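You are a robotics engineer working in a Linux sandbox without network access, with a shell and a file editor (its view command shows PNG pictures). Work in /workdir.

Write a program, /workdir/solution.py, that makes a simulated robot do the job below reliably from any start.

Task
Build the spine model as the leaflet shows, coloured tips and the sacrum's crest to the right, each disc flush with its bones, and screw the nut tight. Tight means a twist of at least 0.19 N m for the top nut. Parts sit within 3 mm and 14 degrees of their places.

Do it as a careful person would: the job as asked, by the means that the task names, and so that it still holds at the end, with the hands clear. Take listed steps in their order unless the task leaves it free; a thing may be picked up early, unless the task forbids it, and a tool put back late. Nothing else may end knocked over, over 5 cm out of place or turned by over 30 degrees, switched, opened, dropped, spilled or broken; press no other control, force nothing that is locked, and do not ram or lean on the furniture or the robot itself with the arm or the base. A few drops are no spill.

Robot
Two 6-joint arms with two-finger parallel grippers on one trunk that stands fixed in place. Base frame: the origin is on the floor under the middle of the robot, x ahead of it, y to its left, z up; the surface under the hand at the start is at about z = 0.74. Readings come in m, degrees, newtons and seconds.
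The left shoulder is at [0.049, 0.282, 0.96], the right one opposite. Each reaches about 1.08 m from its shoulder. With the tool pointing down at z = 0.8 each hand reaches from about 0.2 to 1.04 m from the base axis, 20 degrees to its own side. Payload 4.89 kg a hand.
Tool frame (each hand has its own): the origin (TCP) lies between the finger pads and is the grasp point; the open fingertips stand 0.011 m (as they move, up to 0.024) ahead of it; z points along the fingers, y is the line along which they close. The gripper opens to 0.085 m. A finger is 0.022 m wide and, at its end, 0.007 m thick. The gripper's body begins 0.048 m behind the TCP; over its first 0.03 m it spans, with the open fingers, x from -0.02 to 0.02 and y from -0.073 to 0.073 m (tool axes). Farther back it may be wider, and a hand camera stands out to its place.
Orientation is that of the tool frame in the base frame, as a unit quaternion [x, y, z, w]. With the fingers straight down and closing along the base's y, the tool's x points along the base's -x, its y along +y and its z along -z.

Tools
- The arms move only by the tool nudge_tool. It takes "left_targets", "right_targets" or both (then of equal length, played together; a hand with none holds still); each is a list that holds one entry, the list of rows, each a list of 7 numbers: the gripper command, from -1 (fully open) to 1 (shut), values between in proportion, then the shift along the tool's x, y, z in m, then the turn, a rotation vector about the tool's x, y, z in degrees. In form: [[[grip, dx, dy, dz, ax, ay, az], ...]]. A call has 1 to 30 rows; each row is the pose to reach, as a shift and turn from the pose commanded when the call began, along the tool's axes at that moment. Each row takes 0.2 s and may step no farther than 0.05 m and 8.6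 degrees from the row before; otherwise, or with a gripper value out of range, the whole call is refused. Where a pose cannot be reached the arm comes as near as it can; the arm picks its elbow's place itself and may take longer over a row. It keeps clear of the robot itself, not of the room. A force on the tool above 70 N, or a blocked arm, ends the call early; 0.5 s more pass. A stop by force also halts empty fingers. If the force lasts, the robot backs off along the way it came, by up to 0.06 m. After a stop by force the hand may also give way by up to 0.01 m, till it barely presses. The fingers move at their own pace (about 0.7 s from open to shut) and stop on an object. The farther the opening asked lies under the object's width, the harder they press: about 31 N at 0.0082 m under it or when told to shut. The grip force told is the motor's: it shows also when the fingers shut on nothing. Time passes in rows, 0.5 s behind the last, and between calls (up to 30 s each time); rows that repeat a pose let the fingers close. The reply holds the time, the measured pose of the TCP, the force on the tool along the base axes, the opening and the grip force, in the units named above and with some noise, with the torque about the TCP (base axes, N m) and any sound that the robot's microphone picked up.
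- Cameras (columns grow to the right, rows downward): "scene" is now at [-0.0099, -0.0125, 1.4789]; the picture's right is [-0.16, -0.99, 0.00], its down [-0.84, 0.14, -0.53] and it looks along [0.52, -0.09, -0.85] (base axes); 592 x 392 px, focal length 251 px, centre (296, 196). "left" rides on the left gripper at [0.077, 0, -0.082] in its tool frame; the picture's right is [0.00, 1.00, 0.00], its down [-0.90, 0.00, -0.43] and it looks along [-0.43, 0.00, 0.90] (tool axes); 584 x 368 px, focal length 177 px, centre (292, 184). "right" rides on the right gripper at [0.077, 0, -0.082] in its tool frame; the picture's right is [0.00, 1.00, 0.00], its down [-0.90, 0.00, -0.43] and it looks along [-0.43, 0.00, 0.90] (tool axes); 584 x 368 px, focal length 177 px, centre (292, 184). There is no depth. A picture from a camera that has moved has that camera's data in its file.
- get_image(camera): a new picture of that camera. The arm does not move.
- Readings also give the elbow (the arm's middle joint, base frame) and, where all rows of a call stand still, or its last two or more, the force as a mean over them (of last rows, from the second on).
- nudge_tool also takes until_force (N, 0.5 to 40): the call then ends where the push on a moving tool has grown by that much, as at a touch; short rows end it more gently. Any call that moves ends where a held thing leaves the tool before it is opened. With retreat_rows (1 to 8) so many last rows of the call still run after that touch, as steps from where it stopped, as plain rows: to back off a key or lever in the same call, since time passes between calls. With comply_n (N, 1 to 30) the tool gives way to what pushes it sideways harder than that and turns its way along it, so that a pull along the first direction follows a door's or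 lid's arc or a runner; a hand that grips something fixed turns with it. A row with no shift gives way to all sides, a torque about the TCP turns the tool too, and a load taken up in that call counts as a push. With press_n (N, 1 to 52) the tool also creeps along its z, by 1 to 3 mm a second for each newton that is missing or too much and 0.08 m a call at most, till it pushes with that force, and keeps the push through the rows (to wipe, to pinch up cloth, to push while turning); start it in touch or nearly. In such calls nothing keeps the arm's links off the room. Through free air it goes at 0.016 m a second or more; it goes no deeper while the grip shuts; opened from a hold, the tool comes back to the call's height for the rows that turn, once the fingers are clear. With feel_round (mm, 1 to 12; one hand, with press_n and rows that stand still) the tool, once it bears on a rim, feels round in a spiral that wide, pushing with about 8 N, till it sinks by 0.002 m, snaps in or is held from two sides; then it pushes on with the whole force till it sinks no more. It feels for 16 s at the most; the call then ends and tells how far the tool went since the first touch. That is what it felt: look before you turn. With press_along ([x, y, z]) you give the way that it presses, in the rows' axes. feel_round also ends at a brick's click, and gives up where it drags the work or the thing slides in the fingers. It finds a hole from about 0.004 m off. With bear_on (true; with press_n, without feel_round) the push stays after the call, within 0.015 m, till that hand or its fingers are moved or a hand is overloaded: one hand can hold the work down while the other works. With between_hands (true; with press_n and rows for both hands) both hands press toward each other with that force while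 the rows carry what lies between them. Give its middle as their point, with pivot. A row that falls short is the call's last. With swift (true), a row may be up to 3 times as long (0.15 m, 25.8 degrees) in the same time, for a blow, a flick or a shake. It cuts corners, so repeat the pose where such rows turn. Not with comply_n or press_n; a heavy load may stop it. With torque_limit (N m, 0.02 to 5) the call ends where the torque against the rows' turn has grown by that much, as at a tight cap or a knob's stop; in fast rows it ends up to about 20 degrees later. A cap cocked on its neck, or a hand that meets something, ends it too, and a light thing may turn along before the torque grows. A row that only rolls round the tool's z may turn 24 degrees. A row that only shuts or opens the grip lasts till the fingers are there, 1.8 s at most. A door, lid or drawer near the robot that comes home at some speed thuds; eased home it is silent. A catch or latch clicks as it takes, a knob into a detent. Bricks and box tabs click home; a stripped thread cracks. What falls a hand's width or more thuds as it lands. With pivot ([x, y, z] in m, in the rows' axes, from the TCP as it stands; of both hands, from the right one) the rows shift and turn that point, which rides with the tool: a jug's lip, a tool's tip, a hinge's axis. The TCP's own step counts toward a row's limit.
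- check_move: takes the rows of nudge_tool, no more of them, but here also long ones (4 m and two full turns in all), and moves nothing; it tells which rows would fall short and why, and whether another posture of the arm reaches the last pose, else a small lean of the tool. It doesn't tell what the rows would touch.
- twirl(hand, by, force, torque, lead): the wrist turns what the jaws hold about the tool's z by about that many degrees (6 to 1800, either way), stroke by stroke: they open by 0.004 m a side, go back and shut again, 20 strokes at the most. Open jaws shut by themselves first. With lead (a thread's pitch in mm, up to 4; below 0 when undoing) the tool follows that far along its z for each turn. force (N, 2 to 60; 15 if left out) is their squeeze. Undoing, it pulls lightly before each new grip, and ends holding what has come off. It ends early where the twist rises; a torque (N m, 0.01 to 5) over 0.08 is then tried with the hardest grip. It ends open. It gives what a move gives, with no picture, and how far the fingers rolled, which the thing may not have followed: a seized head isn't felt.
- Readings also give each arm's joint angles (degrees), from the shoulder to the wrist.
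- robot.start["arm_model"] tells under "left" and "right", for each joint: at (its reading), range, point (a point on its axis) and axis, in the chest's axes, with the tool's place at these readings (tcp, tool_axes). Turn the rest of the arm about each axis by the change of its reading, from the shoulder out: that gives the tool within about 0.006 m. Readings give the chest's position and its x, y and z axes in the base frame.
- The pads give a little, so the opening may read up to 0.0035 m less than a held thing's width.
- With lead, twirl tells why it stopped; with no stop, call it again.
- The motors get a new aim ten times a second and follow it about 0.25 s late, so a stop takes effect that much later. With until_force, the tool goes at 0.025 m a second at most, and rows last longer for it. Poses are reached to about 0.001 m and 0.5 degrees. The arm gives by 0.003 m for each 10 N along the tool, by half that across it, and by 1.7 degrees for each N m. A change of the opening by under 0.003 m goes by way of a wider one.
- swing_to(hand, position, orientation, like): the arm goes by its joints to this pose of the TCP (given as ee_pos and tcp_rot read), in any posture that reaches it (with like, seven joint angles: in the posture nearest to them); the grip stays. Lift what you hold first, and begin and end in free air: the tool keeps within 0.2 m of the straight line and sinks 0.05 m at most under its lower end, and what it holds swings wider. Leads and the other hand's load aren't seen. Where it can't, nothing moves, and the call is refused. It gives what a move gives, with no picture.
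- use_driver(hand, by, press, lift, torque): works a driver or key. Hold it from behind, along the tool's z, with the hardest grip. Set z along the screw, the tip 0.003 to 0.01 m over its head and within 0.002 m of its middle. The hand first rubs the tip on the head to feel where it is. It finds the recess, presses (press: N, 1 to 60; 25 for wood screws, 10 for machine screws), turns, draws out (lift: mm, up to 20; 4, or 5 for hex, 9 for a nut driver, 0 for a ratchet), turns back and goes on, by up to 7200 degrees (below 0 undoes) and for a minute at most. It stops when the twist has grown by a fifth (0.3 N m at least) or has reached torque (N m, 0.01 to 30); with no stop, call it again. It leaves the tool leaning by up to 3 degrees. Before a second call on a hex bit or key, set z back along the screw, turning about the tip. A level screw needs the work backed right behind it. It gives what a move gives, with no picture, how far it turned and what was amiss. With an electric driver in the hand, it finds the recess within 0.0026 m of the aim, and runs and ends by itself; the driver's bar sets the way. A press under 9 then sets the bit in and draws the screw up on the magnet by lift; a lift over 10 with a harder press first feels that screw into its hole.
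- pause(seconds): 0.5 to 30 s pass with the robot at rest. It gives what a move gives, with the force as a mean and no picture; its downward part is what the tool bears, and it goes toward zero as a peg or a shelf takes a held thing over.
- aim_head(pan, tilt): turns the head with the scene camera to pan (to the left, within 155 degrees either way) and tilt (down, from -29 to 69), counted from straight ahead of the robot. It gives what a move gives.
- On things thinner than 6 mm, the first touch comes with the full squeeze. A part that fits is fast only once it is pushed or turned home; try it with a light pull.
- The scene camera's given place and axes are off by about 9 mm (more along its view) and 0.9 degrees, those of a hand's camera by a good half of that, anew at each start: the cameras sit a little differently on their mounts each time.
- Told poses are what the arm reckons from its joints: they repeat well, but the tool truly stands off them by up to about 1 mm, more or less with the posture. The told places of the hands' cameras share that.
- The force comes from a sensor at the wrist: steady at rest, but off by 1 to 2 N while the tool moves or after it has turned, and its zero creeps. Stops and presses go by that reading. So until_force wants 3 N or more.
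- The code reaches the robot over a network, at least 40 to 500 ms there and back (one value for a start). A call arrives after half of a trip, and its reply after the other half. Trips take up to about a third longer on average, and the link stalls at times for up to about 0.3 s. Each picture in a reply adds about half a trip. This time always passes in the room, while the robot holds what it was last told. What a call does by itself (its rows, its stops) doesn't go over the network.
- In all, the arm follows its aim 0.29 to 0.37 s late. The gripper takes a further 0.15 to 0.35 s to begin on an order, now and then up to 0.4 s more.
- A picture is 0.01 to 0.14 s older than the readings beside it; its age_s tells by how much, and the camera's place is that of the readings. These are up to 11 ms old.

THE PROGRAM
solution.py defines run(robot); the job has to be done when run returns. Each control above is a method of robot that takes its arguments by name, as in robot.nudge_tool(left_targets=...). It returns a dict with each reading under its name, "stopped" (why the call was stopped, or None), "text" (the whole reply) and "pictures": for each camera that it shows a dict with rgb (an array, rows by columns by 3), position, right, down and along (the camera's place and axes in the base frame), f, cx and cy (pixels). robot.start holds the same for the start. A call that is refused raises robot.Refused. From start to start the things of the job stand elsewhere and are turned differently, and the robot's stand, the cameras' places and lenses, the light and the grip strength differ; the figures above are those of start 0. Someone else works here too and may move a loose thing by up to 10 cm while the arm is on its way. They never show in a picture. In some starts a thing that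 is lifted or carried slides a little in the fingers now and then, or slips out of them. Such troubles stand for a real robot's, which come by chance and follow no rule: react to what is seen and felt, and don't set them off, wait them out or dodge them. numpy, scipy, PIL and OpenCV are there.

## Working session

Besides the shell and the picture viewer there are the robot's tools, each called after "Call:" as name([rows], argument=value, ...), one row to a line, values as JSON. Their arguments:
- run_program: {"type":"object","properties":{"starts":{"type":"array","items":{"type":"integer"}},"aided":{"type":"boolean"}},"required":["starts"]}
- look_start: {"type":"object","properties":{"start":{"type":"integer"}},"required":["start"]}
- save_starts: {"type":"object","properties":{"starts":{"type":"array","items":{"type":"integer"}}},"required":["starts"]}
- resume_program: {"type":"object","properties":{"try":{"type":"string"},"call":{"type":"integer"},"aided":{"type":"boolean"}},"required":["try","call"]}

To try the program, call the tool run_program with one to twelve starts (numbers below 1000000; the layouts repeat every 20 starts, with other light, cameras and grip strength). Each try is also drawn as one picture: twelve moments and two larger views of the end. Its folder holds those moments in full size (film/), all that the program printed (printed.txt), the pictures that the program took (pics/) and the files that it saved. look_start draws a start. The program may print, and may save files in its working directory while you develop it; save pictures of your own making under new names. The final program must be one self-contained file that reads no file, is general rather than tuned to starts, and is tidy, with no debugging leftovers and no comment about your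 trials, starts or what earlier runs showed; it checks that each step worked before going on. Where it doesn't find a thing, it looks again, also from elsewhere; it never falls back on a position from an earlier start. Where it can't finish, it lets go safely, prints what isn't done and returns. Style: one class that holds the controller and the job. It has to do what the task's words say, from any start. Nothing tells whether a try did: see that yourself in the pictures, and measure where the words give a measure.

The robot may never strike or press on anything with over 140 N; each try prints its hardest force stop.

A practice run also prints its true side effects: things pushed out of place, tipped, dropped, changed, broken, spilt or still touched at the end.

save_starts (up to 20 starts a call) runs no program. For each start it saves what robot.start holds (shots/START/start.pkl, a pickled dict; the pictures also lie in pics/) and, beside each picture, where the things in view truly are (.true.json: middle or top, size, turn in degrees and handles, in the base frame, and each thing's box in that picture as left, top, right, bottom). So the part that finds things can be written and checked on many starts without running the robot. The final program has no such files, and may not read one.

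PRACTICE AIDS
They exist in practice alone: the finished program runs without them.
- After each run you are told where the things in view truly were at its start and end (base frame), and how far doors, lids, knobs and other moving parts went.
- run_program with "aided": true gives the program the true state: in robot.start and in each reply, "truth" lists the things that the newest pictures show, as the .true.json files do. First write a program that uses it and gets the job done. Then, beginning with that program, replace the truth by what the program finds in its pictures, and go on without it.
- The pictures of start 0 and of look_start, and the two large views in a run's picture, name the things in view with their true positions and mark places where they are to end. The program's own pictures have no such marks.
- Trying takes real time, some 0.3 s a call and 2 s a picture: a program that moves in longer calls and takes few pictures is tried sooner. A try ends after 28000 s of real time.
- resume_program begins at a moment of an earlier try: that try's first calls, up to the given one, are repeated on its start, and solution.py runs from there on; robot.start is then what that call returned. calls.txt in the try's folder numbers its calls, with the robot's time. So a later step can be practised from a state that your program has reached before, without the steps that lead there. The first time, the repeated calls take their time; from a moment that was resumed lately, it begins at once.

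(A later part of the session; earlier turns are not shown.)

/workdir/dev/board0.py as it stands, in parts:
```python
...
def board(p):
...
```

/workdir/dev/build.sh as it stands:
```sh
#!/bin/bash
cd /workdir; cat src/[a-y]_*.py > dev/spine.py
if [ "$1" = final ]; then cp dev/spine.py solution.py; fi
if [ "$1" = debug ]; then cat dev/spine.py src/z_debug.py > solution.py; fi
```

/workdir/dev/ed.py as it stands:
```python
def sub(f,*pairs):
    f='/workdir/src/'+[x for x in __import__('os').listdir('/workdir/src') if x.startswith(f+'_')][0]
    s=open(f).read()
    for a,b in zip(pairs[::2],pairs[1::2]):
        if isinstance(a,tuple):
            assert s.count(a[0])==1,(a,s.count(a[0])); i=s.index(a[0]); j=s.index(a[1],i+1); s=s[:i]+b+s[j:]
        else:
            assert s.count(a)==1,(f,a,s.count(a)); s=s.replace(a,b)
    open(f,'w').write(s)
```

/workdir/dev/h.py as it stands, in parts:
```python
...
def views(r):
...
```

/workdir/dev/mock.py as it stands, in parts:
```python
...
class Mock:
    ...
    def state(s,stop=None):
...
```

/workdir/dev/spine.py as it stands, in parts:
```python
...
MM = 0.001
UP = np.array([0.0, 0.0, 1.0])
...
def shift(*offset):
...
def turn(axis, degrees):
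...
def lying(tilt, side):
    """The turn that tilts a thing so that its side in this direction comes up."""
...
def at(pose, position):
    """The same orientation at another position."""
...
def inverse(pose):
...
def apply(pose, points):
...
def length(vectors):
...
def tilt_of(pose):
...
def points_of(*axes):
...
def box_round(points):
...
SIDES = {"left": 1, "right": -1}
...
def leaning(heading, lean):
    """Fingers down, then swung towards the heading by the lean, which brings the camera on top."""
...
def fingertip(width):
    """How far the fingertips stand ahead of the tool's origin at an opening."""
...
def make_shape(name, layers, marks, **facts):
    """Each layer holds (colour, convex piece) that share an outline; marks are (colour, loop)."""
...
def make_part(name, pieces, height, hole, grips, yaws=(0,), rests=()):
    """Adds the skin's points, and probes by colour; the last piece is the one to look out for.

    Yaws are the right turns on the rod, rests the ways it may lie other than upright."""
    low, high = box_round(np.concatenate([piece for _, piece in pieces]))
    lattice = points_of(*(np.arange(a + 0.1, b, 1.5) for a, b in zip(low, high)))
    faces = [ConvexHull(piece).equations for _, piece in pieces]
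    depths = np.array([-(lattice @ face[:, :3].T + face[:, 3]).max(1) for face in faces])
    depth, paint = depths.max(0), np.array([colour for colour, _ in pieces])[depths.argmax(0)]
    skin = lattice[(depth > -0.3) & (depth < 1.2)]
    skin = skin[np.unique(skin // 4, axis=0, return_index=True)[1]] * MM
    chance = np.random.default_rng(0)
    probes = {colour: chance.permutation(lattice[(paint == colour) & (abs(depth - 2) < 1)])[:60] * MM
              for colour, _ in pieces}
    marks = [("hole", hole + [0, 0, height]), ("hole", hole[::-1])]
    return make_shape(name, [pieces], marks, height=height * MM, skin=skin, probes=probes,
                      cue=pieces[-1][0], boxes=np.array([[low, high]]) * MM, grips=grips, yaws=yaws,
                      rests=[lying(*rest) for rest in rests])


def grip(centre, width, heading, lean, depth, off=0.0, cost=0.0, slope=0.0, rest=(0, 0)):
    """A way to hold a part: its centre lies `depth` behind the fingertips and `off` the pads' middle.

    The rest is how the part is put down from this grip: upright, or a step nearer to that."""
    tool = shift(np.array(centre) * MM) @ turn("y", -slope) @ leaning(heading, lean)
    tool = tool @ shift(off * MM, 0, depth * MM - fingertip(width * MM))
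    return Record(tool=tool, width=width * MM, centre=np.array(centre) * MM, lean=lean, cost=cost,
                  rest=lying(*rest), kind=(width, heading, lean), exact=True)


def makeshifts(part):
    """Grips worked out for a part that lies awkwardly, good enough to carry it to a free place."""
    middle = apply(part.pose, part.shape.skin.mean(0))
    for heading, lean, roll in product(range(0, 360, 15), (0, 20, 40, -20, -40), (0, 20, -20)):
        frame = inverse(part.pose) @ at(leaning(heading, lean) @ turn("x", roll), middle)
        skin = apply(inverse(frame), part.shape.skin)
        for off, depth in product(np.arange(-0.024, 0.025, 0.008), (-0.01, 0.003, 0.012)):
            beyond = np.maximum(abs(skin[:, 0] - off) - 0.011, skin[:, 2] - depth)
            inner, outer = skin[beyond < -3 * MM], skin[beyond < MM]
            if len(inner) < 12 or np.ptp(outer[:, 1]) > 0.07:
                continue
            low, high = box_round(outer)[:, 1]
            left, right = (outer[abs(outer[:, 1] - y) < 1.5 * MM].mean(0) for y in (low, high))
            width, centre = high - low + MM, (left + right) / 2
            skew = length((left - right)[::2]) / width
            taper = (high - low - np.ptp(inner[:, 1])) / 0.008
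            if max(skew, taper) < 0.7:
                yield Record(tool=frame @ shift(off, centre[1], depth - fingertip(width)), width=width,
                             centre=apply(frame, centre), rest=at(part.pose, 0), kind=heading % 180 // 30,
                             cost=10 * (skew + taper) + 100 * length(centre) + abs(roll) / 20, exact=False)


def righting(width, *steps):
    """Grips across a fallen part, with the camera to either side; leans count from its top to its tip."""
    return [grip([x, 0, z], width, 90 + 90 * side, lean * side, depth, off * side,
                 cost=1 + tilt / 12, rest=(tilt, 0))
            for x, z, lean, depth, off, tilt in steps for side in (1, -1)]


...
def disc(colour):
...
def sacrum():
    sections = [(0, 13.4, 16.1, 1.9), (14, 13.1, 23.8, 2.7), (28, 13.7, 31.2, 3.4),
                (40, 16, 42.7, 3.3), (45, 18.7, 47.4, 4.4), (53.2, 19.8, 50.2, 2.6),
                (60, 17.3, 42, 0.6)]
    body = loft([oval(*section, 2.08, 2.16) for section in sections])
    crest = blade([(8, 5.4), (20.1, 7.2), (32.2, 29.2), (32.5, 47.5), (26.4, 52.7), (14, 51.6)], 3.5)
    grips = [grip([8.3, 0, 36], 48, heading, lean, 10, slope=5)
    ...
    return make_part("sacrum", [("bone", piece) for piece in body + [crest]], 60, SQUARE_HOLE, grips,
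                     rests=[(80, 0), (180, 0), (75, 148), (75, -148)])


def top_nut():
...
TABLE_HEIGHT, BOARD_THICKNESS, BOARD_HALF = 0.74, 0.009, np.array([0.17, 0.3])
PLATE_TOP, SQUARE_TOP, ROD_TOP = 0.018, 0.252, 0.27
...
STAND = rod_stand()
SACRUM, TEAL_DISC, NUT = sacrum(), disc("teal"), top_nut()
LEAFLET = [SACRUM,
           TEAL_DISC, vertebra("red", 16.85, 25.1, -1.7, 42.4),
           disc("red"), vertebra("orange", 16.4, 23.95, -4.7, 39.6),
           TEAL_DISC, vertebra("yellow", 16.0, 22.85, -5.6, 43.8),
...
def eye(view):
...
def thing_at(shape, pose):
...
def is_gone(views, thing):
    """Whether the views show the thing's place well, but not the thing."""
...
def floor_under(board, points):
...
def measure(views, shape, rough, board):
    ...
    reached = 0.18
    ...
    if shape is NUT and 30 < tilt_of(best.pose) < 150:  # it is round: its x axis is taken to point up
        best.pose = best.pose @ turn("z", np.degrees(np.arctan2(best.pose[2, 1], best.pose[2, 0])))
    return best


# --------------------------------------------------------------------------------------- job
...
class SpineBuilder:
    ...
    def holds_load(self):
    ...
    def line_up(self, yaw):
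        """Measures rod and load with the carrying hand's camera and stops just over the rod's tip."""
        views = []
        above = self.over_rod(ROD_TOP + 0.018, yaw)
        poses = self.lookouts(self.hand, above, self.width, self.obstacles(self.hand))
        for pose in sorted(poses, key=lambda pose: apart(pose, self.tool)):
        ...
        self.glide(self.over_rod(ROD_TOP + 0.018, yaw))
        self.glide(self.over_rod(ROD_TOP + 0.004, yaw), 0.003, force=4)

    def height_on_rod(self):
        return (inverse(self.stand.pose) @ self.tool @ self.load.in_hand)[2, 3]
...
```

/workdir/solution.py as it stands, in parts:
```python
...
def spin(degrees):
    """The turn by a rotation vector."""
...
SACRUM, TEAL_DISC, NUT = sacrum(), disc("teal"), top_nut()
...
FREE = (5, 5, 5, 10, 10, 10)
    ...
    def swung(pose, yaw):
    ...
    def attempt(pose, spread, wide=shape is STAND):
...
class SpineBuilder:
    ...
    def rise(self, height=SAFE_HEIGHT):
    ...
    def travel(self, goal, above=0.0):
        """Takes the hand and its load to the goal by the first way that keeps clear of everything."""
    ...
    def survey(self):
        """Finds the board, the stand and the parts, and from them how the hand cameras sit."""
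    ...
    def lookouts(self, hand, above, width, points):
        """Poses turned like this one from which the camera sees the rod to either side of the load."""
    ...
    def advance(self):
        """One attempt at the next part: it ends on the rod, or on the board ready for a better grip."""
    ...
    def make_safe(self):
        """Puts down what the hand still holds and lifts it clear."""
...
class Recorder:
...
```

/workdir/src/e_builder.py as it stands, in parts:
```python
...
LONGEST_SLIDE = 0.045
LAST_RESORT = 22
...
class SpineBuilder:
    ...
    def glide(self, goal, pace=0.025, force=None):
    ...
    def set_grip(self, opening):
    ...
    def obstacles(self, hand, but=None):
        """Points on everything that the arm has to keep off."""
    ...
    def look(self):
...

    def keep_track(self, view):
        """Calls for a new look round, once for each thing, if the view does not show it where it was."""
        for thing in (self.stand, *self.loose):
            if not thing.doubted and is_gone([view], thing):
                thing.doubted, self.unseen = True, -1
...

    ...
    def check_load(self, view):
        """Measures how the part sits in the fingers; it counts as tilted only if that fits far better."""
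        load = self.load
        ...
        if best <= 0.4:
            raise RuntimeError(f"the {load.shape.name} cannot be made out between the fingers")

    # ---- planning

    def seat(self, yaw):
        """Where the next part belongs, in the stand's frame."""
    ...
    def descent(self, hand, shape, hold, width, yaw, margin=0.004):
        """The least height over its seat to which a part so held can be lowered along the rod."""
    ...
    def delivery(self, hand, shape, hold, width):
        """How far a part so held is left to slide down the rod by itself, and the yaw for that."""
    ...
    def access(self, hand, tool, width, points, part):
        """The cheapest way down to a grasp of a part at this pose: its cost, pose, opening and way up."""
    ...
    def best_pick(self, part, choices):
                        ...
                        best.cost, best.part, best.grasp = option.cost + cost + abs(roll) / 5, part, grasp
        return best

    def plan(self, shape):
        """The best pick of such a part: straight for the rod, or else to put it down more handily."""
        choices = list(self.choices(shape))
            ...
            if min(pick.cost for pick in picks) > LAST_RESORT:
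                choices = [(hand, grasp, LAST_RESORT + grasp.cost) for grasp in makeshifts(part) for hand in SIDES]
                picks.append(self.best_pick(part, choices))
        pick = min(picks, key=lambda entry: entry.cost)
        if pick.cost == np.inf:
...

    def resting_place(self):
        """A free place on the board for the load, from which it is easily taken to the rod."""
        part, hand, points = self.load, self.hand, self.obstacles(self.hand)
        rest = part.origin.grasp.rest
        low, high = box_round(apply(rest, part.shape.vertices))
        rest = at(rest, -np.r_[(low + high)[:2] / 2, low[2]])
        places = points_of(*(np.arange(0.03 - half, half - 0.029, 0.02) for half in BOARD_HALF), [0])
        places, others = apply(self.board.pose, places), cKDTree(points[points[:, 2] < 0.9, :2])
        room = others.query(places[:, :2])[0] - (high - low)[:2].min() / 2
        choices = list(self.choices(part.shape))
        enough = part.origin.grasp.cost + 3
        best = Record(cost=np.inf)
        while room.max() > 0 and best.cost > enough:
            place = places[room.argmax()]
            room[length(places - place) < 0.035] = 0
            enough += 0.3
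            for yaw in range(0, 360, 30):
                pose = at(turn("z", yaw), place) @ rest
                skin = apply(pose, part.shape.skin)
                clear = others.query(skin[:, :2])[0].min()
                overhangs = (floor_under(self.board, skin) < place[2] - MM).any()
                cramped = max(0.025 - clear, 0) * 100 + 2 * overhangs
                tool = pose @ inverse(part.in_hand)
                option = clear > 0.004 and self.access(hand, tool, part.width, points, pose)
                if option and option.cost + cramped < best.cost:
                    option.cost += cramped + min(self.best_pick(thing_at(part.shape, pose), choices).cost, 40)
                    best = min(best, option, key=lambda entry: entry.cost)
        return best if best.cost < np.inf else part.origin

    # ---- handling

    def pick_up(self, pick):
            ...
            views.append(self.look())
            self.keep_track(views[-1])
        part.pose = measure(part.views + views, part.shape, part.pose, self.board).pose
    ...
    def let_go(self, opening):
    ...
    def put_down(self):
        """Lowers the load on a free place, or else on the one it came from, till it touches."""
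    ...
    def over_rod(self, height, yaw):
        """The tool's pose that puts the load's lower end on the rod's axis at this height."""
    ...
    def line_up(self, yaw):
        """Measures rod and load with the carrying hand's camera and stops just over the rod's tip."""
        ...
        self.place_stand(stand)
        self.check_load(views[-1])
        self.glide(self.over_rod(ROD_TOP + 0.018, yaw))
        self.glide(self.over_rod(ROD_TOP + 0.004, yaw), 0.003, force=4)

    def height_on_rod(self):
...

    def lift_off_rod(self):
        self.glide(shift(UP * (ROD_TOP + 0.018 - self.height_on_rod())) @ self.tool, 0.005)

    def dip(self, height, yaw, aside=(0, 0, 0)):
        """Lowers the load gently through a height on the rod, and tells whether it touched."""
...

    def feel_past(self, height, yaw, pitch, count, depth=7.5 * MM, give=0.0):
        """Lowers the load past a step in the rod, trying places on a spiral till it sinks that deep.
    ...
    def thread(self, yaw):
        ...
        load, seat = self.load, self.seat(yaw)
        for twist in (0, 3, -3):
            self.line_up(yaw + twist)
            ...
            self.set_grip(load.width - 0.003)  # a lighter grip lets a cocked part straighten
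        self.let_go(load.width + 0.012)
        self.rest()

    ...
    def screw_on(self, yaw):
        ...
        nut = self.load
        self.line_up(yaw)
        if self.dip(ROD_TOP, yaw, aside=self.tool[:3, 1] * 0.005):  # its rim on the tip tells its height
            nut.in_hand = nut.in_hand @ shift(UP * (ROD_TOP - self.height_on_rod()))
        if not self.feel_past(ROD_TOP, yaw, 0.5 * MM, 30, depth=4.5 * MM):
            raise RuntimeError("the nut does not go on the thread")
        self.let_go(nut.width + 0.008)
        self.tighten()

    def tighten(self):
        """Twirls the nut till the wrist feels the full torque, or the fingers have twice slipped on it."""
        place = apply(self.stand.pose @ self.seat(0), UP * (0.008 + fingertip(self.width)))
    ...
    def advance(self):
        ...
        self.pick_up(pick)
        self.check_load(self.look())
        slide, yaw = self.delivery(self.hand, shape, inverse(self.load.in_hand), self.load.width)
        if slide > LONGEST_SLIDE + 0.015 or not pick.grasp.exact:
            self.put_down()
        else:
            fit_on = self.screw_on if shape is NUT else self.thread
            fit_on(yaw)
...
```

```bash
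cd /workdir/dev && export OMP_NUM_THREADS=1; python story.py 022_start102 > /tmp/a.txt 2>&1 & python story.py 020_start103 410 > /tmp/b.txt 2>&1; wait; tail -12 /tmp/a.txt; cat /tmp/b.txt; python replay.py 020_start103 380 404 | cut -c1-100
```

```text
    566 load w41.6 0.67 [1. 2. 0.] [-0.  0. -1.]
    574 load w41.6 0.70 [ 1. -0. -0.] [ 0. -0. -2.]
    feel 0.252 7 True
593 top nut [649. -60. 749.] up[-0.  0.  1.] 0.81 | 0.0 r w26 c[ 0.  0. 10.] close[-0. -1.  0.] appr[ 0.  0. -1.] tilt0
    606 Trying again: the fingers have not shut to the top nut's width.
659 top nut [624.  24. 749.] up[0. 0. 1.] 0.79 | 7.0 l w26 c[ 0.  0. 10.] close[-0. -1.  0.] appr[ 0.4 -0.  -0.9] tilt25
    674 load w25.6 0.67 [ 1. -1.  0.] [-0.  0. -0.]
    put [395. 295. 749.] up[-0.  0.  1.] 0.0
682 top nut [395. 296. 749.] up[ 0. -0.  1.] 0.76 | 0.0 l w26 c[ 0.  0. 10.] close[-0. -1.  0.] appr[ 0.  0. -1.] tilt0
    697 load w25.6 0.86 [-0.  1. -1.] [0. 0. 0.]
    706 load w25.6 0.90 [-1. -1. -1.] [-0.  0. -0.]
    725 The spine model is built and its nut is tight.
58 sacrum [611.  88. 749.] up[-0.  0.  1.] 0.72 | 0.0 l w48 c[ 8.  0. 36.] close[ 1.  -0.   0.1] appr[ 0.1  0.7 -0.7] tilt48
    71 Trying again: the sacrum has left the fingers.
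124 sacrum [613.  89. 749.] up[-0.  0.  1.] 0.74 | 4.4 l w48 c[ 8.  0. 36.] close[ 1.  -0.   0.1] appr[ 0.1  0.7 -0.7] tilt48
    140 Trying again: the sacrum has left the fingers.
193 sacrum [556.  14. 809.] up[ 0.01 -0.01 -1.  ] 0.68 | 29.6 l w7 c[35.  0. 50.] close[0. 1. 0.] appr[-0.  0.  1.] tilt1
    211 load w7.0 0.66 [-1. -1.  0.] [ 0. -0. -1.]
    put [594. 205. 809.] up[ 0. -0. -1.] 19.0
219 sacrum [593. 206. 811.] up[-0.02  0.   -1.  ] 0.79 | 19.0 l w7 c[27.  0. 34.] close[0. 1. 0.] appr[-0.8  0.   0.6] tilt51
    234 load w7.0 0.68 [-2.  0. -0.] [ 0. -0.  0.]
    put [626.  35. 760.] up[0.99 0.   0.14] 4.4
242 sacrum [628.  36. 761.] up[0.99 0.07 0.14] 0.82 | 2.4 r w7 c[31.  0. 34.] close[0. 1. 0.] appr[-0.7  0.  -0.7] tilt34
    252 Trying again: the sacrum is not seen where it was.
304 sacrum [628.  36. 761.] up[0.99 0.07 0.14] 0.82 | 4.4 r w7 c[31.  0. 34.] close[0. 1. 0.] appr[-0.7  0.  -0.7] tilt34
    321 load w6.7 0.67 [ 6. -0.  0.] [ 0. -7. -1.]
    330 load w6.7 0.71 [-0.  1.  1.] [-0.  0.  1.]
    feel 0.27 12 False
    353 load w6.7 0.66 [ 0. -0. -1.] [0. 0. 0.]
    feel 0.27 12 False
    376 load w6.7 0.70 [-1.  0. -1.] [-0.  0. -0.]
    feel 0.27 5 True
    feel 0.252 7 True
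408 teal disc [466. 100. 749.] up[ 0. -0.  1.] 0.78 | 0.0 r w33 c[0. 0. 5.] close[-1.  0.  0.] appr[-0.  -0.7 -0.7] tilt48
380 615.7 r thread>feel_past>dip [ 461.5  -64.2 1063.5] F [-0.7, -1.1, -0.3] w 0.0067 stopped in row
381 618.2 r thread>feel_past>dip [ 465.6  -62.8 1064.2] F [-0.3, 0.1, 0.6] w 0.0067 stopped in row 9
382 620.7 r thread>feel_past>dip [ 460.7  -61.6 1064.5] F [1.0, 0.7, 0.8] w 0.0067 stopped in row 9 
383 624.2 r thread>feel_past>dip [ 463.8  -65.1 1056.9] F [-0.2, -0.8, -1.1] w 0.0067   
384 625.7 r thread>glide [ 464.   -65.2 1050.3] F [0.6, -0.5, -0.7] w 0.0067   
385 627.9 r thread>feel_past>dip [ 463.9  -65.7 1047.3] F [-0.5, -0.4, -1.1] w 0.0067 stopped in row
386 630.3 r thread>feel_past>dip [ 463.2  -66.2 1046.2] F [0.3, -2.4, -2.4] w 0.0067 stopped in row 
387 632.8 r thread>feel_past>dip [ 464.1  -66.5 1046.1] F [0.1, -0.8, -0.1] w 0.0067 stopped in row 
388 635.5 r thread>feel_past>dip [ 462.7  -66.2 1045.2] F [-0.4, -2.2, -3.1] w 0.0067 stopped in row
389 638.2 r thread>feel_past>dip [ 463.3  -66.7 1045. ] F [-1.1, 0.5, -0.8] w 0.0067 stopped in row 
390 640.7 r thread>feel_past>dip [ 463.4  -66.7 1045.4] F [-0.1, -0.7, -1.1] w 0.0067 stopped in row
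391 644.1 r thread>feel_past>dip [ 462.8  -66.8 1039.5] F [0.2, 3.1, -0.7] w 0.0067   
392 645.4 r thread>glide [ 463.2  -66.7 1036.3] F [1.7, 0.4, 0.5] w 0.007 stopped in row 3 (right ha
393 647.1 r thread>set_grip [ 462.9  -66.7 1036.2] F [1.0, 0.2, -0.7] w 0.007   
394 648.5 r thread>glide [ 462.7  -66.2 1034.6] F [1.1, 1.8, -3.1] w 0.007 stopped in row 3 (right h
395 649.5 r thread>set_grip [ 462.8  -66.3 1034.9] F [1.2, 2.6, -1.5] w 0.007   
396 651.0 r thread>glide [ 463.2  -66.8 1031.5] F [0.5, 2.0, -2.3] w 0.007 stopped in row 4 (right h
397 652.7 r thread>set_grip [ 462.3  -66.4 1032.4] F [1.0, 3.0, -0.2] w 0.007   
398 654.2 r thread>glide [ 462.9  -66.6 1029.1] F [0.8, 2.0, -2.7] w 0.007 stopped in row 4 (right h
399 655.2 r thread>set_grip [ 462.5  -67.1 1029.8] F [1.8, 2.1, -2.0] w 0.007   
400 656.7 r thread>glide [ 462.9  -67.2 1024.6] F [-0.5, 0.5, -1.6] w 0.007 stopped in row 4 (right 
401 657.8 r thread>set_grip [ 462.2  -67.2 1026. ] F [0.6, 0.5, -1.3] w 0.007   
402 659.2 r thread>let_go>set_grip [ 462.2  -67.3 1026. ] F [-0.5, -0.4, 0.1] w 0.0189  thud 
403 660.6 r thread>rest [ 462.2  -67.2 1026. ] F [-0.8, -0.3, 0.2] w 0.0189   
```

View /tmp/020_start103.png

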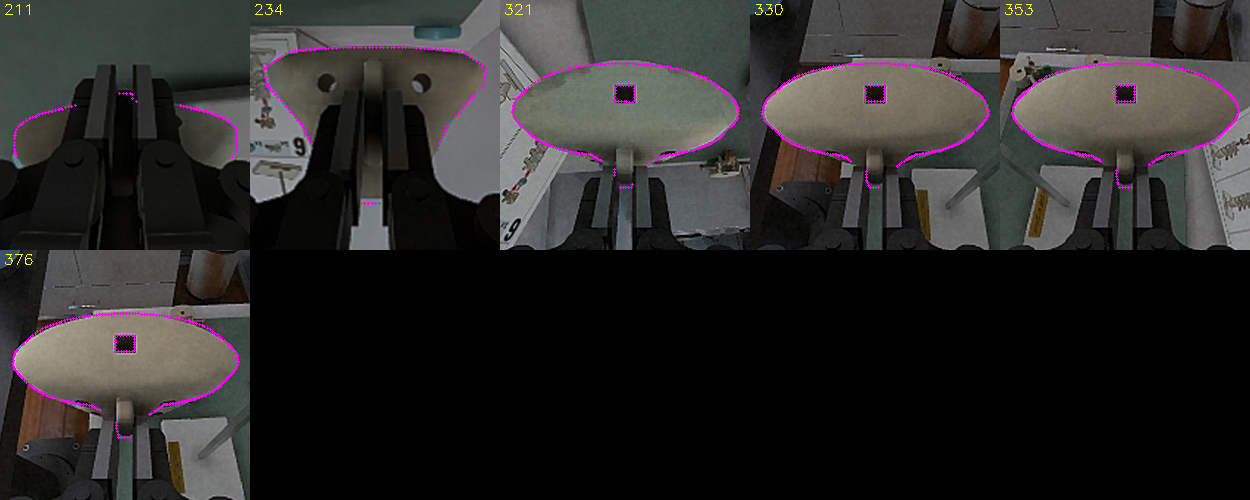

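```bash
cd /workdir/dev && export OMP_NUM_THREADS=1; cat > e12.py <<'EOF'
from ed import sub
sub('b','''                  rest=lying(*rest), kind=(width, heading, lean), exact=True)''','''                  rests=[lying(*rest)], kind=(width, heading, lean), exact=True)''',
('def makeshifts(','def righting('),'''def makeshifts(part):
    """Grips worked out for a part that lies awkwardly, good enough to carry it to a free place."""
    middle = part.shape.skin.mean(0)
    rests = [np.eye(4), *part.shape.rests, at(part.pose, 0)]
    for heading, lean, roll in product(range(0, 360, 15), (0, 20, 40, -20, -40), (0, 20, -20)):
        frame = at(inverse(part.pose) @ leaning(heading, lean) @ turn("x", roll), middle)
        skin = apply(inverse(frame), part.shape.fine_skin)
        for depth in (-0.02, -0.01, 0.003, 0.012):
            options = []
            for off in np.arange(-0.024, 0.025, 0.008):
                beyond = np.maximum(abs(skin[:, 0] - off) - 0.011, skin[:, 2] - depth)
                inner, pinched = skin[beyond < -4 * MM], skin[beyond < 0]
                if len(inner) > 100:
                    low, high = box_round(pinched)[:, 1]
                    left, right = (pinched[abs(pinched[:, 1] - y) < MM].mean(0) for y in (low, high))
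                    skew = length((left - right)[::2]) / (high - low)
                    taper = (high - low - np.ptp(inner[:, 1])) / 0.008
                    cost = 10 * skew + 20 * taper + 50 * length(left + right)
                    options += [(cost, off, high - low, (left + right) / 2)] * int(high - low < 0.07)
            for cost, off, width, centre in sorted(options)[:2]:
                if cost < 18:
                    yield Record(tool=frame @ shift(off, centre[1], depth - fingertip(width)), width=width,
                                 centre=apply(frame, centre), cost=cost + abs(roll) / 20, rests=rests,
                                 kind=heading % 180 // 30, exact=False)


''','''    skin = lattice[(depth > -0.3) & (depth < 1.2)]
    skin = skin[np.unique(skin // 4, axis=0, return_index=True)[1]] * MM
''','''    fine_skin = lattice[(depth > -0.3) & (depth < 1.2)] * MM
    skin = fine_skin[np.unique(fine_skin // 0.004, axis=0, return_index=True)[1]]
''','''    return make_shape(name, [pieces], marks, height=height * MM, skin=skin, probes=probes,
                      cue=pieces[-1][0], boxes=np.array([[low, high]]) * MM, grips=grips, yaws=yaws,
                      rests=[lying(*rest) for rest in rests])
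''','''    return make_shape(name, [pieces], marks, height=height * MM, skin=skin, fine_skin=fine_skin,
                      probes=probes, cue=pieces[-1][0], boxes=np.array([[low, high]]) * MM, grips=grips,
                      yaws=yaws, rests=[lying(*rest) for rest in rests])
''','''rests=[(80, 0), (180, 0), (75, 148), (75, -148)])''','''rests=[(82, 0), (180, 0), (149, 180), (75, 148), (75, -148)])''')
sub('d','''    return best


''' if 0 else '''best.pose[2, 0])))
''','''best.pose[2, 0])))
    if shape in (TEAL_DISC, RED_DISC) and tilt_of(best.pose) > 90:  # its two faces are alike
        best.pose = best.pose @ shift(UP * shape.height) @ turn("x", 180)
''')
sub('b','''SACRUM, TEAL_DISC, NUT = sacrum(), disc("teal"), top_nut()''','''SACRUM, TEAL_DISC, RED_DISC, NUT = sacrum(), disc("teal"), disc("red"), top_nut()''','''           disc("red"), vert''','''           RED_DISC, vert''')
sub('e','''                choices = [(hand, grasp, LAST_RESORT + grasp.cost) for grasp in makeshifts(part) for hand in SIDES]
''','''                choices = [(hand, grasp, LAST_RESORT + grasp.cost)
                           for hand, grasp in product(SIDES, makeshifts(part))]
''',('    def resting_place(','    # ---- handling'),'''    def resting_place(self):
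        """A free place on the board for the load, from which it is easily taken on towards the rod."""
        load, hand, points = self.load, self.hand, self.obstacles(self.hand)
        shape, grasp, rests = load.shape, load.origin.grasp, []
        for rest in grasp.rests:
            low, high = box_round(apply(rest, shape.vertices))
            rests.append(at(rest, -np.r_[(low + high)[:2] / 2, low[2]]))
        places = points_of(*(np.arange(0.03 - half, half - 0.029, 0.02) for half in BOARD_HALF), [0])
        places, others = apply(self.board.pose, places), cKDTree(points[points[:, 2] < 0.9, :2])
        room = others.query(places[:, :2])[0] - np.ptp(shape.vertices, axis=0)[:2].min() / 2
        choices = list(self.choices(shape))
        enough = grasp.cost + (3 if grasp.exact else 15)
        best = Record(cost=np.inf)
        while room.max() > 0 and best.cost > enough:
            place = places[room.argmax()]
            room[length(places - place) < 0.035] = 0
            enough += 0.3
            for rest, yaw in product(rests, range(0, 360, 30)):
                pose = at(turn("z", yaw), place) @ rest
                skin = apply(pose, shape.skin)
                clear = others.query(skin[:, :2])[0].min()
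                overhangs = (floor_under(self.board, skin) < place[2] - MM).any()
                cramped = max(0.025 - clear, 0) * 100 + 2 * overhangs
                tool = pose @ inverse(load.in_hand)
                option = clear > 0.004 and self.access(hand, tool, load.width, points, pose)
                if option and option.cost + cramped < best.cost:
                    option.cost += cramped + min(self.best_pick(thing_at(shape, pose), choices).cost, 40)
                    best = min(best, option, key=lambda entry: entry.cost)
        return best if best.cost < np.inf else load.origin

''','''    def keep_track(self, view):
        """Calls for a new look round, once for each thing, if the view does not show it where it was."""
        for thing in (self.stand, *self.loose):
            if not thing.doubted and is_gone([view], thing):''','''    def keep_track(self, view, but):
        """Calls for a new look round, once for each thing, if the view does not show it where it was."""
        for thing in (self.stand, *self.loose):
            if thing is not but and not thing.doubted and is_gone([view], thing):''','self.keep_track(views[-1])','self.keep_track(views[-1], but=part)',
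'''        """Measures how the part sits in the fingers; it counts as tilted only if that fits far better."""''',
'''        """Measures how the part sits in the fingers, and tells whether it has kept from tilting there."""''',
'''cannot be made out between the fingers")
''','''cannot be made out between the fingers")
        return tilt_of(inverse(before) @ view.tool @ load.in_hand) < 4
''','''        self.check_load(views[-1])
        self.glide(self.over_rod(ROD_TOP + 0.018, yaw))
''','''        load, steady = self.load, self.check_load(views[-1])
        slide = self.descent(self.hand, load.shape, inverse(load.in_hand), load.width, yaw, 0.003)
        if not steady or slide > LONGEST_SLIDE + 0.015:
            raise RuntimeError(f"the {load.shape.name} has shifted in the fingers")
        self.glide(self.over_rod(ROD_TOP + 0.018, yaw))
''',('    def lift_off_rod(','    def dip('),'''    def slide_along_rod(self, height):
        """Moves the load up or down the rod, and tells whether it got there."""
        goal = shift(UP * (height - self.height_on_rod())) @ self.tool
        forces = (8, 10, 12, 12, 12, 12) if height < self.height_on_rod() else (5,) * 6
        for force, squeeze in zip(forces, (3, 2, 2, 1.5, 1.5, 1.5)):
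            if not self.glide(goal, 0.005, force) or abs(self.height_on_rod() - height) < 0.006:
                return True
            self.set_grip(0)
            self.set_grip(self.load.width - squeeze * MM)  # a light grip lets a cocked part straighten
        return False

''',('''        for twist in (0, 3, -3):''','''        self.let_go(load.width + 0.012)'''),'''        self.line_up(yaw)
        if not self.feel_past(ROD_TOP, yaw, 1.3 * MM, 12):
            raise RuntimeError(f"the {load.shape.name} does not go over the rod's tip")
        self.glide(self.over_rod(SQUARE_TOP + 0.004, yaw), 0.002, force=4)
        if not self.feel_past(SQUARE_TOP, yaw, 0.25 * MM, 20, give=0.25 * MM):
            raise RuntimeError(f"the {load.shape.name} does not go on the rod's square part")
        slide = self.descent(self.hand, load.shape, inverse(load.in_hand), load.width, yaw, 0.003)
        if not self.slide_along_rod(min(seat[2, 3] + max(slide, 1.5 * MM), self.height_on_rod())):
            raise RuntimeError(f"the {load.shape.name} jams on the rod")
''',('''        self.check_load(self.look())
''','''            self.put_down()
        else:
            fit_on'''),'''        steady = self.check_load(self.look()) and pick.grasp.exact and tilt_of(pick.part.pose) < 5
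        slide, yaw = self.delivery(self.hand, shape, inverse(self.load.in_hand), self.load.width)
        if not steady or slide > LONGEST_SLIDE + 0.015:
''')
EOF
python e12.py; grep -n "def thread" -A22 ../src/e_builder.py; grep -n "def make_safe" -A14 ../src/e_builder.py
```

```text
621:    def thread(self, yaw):
622-        """Threads the load on the rod, takes it down and leaves it on its seat."""
623-        load, seat = self.load, self.seat(yaw)
624-        self.line_up(yaw)
625-        if not self.feel_past(ROD_TOP, yaw, 1.3 * MM, 12):
626-            raise RuntimeError(f"the {load.shape.name} does not go over the rod's tip")
627-        self.glide(self.over_rod(SQUARE_TOP + 0.004, yaw), 0.002, force=4)
628-        if not self.feel_past(SQUARE_TOP, yaw, 0.25 * MM, 20, give=0.25 * MM):
629-            raise RuntimeError(f"the {load.shape.name} does not go on the rod's square part")
630-        slide = self.descent(self.hand, load.shape, inverse(load.in_hand), load.width, yaw, 0.003)
631-        if not self.slide_along_rod(min(seat[2, 3] + max(slide, 1.5 * MM), self.height_on_rod())):
632-            raise RuntimeError(f"the {load.shape.name} jams on the rod")
633-        self.let_go(load.width + 0.012)
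634-        self.rest()
635-
636-    def is_seated(self, views):
637-        """Whether the views show the next part in its place; it then counts as built in."""
638-        seat = self.stand.pose @ self.seat(0)
639-        part = thing_at(self.due, seat)
640-        fit(views, [(part, (0.5, 0.5, 2, 0.1, 0.1, 0.1 if part.shape is NUT else 4))])
641-        miss = inverse(seat) @ part.pose
642-        seated = support(views, part)[0] > SEEN and abs(miss[2, 3]) < 3 * MM and abs(yaw_of(miss)) < 12
643-        if seated:
708:    def make_safe(self):
709-        """Puts down what the hand still holds and lifts it clear."""
710-        if self.holds_load():
711-            if self.stand and length((self.tool @ self.load.in_hand - self.stand.pose)[:2, 3]) < 0.02:
712-                self.lift_off_rod()
713-            self.put_down()
714-        else:
715-            self.let_go(max(self.opening[self.hand], self.width + 0.012, 0.03))
716-            self.rise(min(self.tool[2, 3] + HOVER, SAFE_HEIGHT))
717-
718-    def build(self):
719-        self.survey()
720-        attempts, troubled = [], False
721-        while len(self.stack) < len(LEAFLET):
722-            attempts.append(len(self.stack))
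```

```bash
cd /workdir/dev && export OMP_NUM_THREADS=1; cat > e13.py <<'EOF'
from ed import sub
sub('e',('    def slide_along_rod(','    def dip('),'''    def slide_along_rod(self, height, force):
        """Moves the load up or down the rod, and tells whether it got there."""
        goal = shift(UP * (height - self.height_on_rod())) @ self.tool
        for _ in range(6):
            if not self.glide(goal, 0.005, force) or abs(self.height_on_rod() - height) < 0.006:
                return True
            self.set_grip(self.load.width - 2.5 * MM)  # a light grip lets a cocked part straighten
        return False

''','''        """Measures rod and load with the carrying hand's camera and stops just over the rod's tip."""
''','''        """Measures rod and load with the carrying hand's camera and stops just over the rod's tip.

        It returns the height on the rod down to which the hand can take the load."""
''','''        self.glide(self.over_rod(ROD_TOP + 0.004, yaw), 0.003, force=4)
''','''        self.glide(self.over_rod(ROD_TOP + 0.004, yaw), 0.003, force=4)
        return self.seat(yaw)[2, 3] + max(slide, 1.5 * MM)
''','''        load, seat = self.load, self.seat(yaw)
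        self.line_up(yaw)
''','''        load, lowest = self.load, self.line_up(yaw)
''','''        slide = self.descent(self.hand, load.shape, inverse(load.in_hand), load.width, yaw, 0.003)
        if not self.slide_along_rod(min(seat[2, 3] + max(slide, 1.5 * MM), self.height_on_rod())):
''','''        if not self.slide_along_rod(min(lowest, self.height_on_rod()), force=9):
''',('''        if self.holds_load():
            if self.stand and''','''        else:
            self.let_go(max('''),'''        held = self.holds_load()
        on_rod = held and self.stand and length((self.tool @ self.load.in_hand - self.stand.pose)[:2, 3]) < 0.02
        if held and (not on_rod or self.slide_along_rod(ROD_TOP + 0.018, force=4)):
            self.set_grip(0)
            self.put_down()
''')
EOF
python e13.py; ./build.sh; python p2.py 020_start13 020_start102 > /tmp/a.txt 2>&1 &  timeout 570 python mock2.py drop 1 5 > /tmp/b.txt 2>&1; wait; cut -c1-420 /tmp/a.txt /tmp/b.txt
```

```text
020_start13 33.1 l w42 c[ 1.  1. 10.] close[-0.  -1.  -0.1] appr[ 0.6 -0.1  0.8] tilt20 29s
020_start13 35.1 l w41 c[ 2. -2. 14.] close[ 0.7  0.7 -0.4] appr[ 0.7 -0.3  0.7] tilt20 35s
020_start13 35.4 r w45 c[ 1.  0. 18.] close[-0.5  0.8  0.3] appr[0.7 0.2 0.6] tilt20 36s
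020_start102 27.5 l w26 c[2. 4. 4.] close[1. 0. 0.] appr[-0.   0.4  0.9] tilt20 4s
020_start102 27.6 r w53 c[14. 12. 37.] close[ 0.8 -0.6  0.3] appr[-0.5 -0.1  0.9] tilt28 5s
020_start102 28.0 l w53 c[14. 12. 37.] close[ 0.8 -0.6  0.3] appr[-0.5 -0.1  0.9] tilt28 5s
--- 1
Trying again: the sacrum has left the fingers.
Trying again: the red vertebra has left the fingers.
Trying again: the orange vertebra has left the fingers.
Trying again: the top nut has left the fingers.
The spine model is built and its nut is tight.
<drop 75> (put82) (put0) Lsac:48/1 Ltea:48/1 <drop 173> (put89) (put0) Lred:48/1 Rred:48/0 (put0) <drop 90> (put0) Lora:48/1 Ltea:48/1 Ryel:51/1 Rtea:48/1 Lgre:48/1 (put1) Ltea:48/1 Rblu:0/1 <drop 180> (put88) (put3) Rtop:0/3 | sim 1574 cpu 97 pics 193 calls 696
--- 5
Trying again: the sacrum has left the fingers.
Trying again: the teal disc has left the fingers.
Trying again: the top nut has left the fingers.
Trying again: the top nut lies differently from what was planned for.
Trying again: the top nut lies differently from what was planned for.
The spine model is built and its nut is tight.
<drop 180> (put180) (put82) (put1) Rsac:48/1 (put1) <drop 90> Ltea:48/1 Rred:51/1 Rred:48/0 Rora:48/1 Rtea:48/1 Ryel:48/1 Rtea:48/1 Lgre:48/1 (put134) (put178) Ltea:48/11 Rblu:48/1 <drop 90> (put150) (put172) Rtop:0/22 | sim 1380 cpu 106 pics 166 calls 616
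```

```bash
cd /workdir/dev && export OMP_NUM_THREADS=1; python - <<'EOF'
from ed import sub
sub('d','''        if tilt_of(rough) > 40 and 0.1 < fits[0].score < 0.55:
            attempt(swung(rough, yaw), FREE, wide=True)
''','''        if tilt_of(rough) > 40 and 0.1 < fits[0].score < 0.55:
            attempt(swung(rough, yaw), FREE, wide=True)
    if shape is NUT and 40 < tilt_of(fits[0].pose) < 140:
        attempt(swung(fits[0].pose, 180), FREE, wide=True)
''')
sub('e','''        on_rod = held and self.stand and length((self.tool @ self.load.in_hand - self.stand.pose)[:2, 3]) < 0.02
''','''        on_rod = held and self.stand and length(self.load_on_stand()[:2]) < 0.02
''','''    def height_on_rod(self):
        return (inverse(self.stand.pose) @ self.tool @ self.load.in_hand)[2, 3]
''','''    def load_on_stand(self):
        return (inverse(self.stand.pose) @ self.tool @ self.load.in_hand)[:3, 3]

    def height_on_rod(self):
        return self.load_on_stand()[2]
''')
EOF
cat > x_drop.py <<'EOF'

class Next(Exception): pass
class X(SpineBuilder):
    cur=SACRUM
    @property
    def due(s): return s.cur
    def thread(s,yaw):
        if s.n: print('OK',s.cur.name,'%.0f'%(s.state['t']-s.t0))
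        if s.n>=s.count: s.put_down(); raise Next
        s.n+=1; u=s.rng.random()
        if u>.25:
            P=list(s.lookouts(s.hand,s.over_rod(ROD_TOP+.018,yaw),s.width,s.obstacles(s.hand))); p=P[s.rng.integers(len(P))]
            if u<.5: s.rise(s.rng.uniform(.88,1.03))
            else: s.travel(p,above=p[2,3])
        s.glide(s.tool@spin(s.rng.normal(size=3)*6))
        s.let_go(.07); s.t0=s.state['t']; s.tried.clear(); s.tries=0; raise RuntimeError('dropped')
    screw_on=thread
    def is_seated(s,V): return False
    def build(s):
        s.survey(); s.rng=np.random.default_rng(int(s.loose[0].pose[0,3]*1e5))
        for s.cur,s.count in ((SACRUM,3),(NUT,2),(TEAL_DISC,1)):
            s.n=0; troubled=True; s.tries=0
            while s.tries<14:
                s.tries+=1
                try:
                    if troubled: s.make_safe()
                    s.advance(); troubled=False
                except RuntimeError as e:
                    if str(e)!='dropped': print(' ',str(e)[:60])
                    troubled=True
                except Next: break
                except LookupError as e: print('FAIL',e); break
            else: print('FAIL tries',s.cur.name)
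def run(robot):
    try: X(Recorder(robot)).run()
    except Exception: print(traceback.format_exc()[-900:])
EOF
./build.sh debug; cat x_drop.py >> ../solution.py
```

```text
(no output)
```

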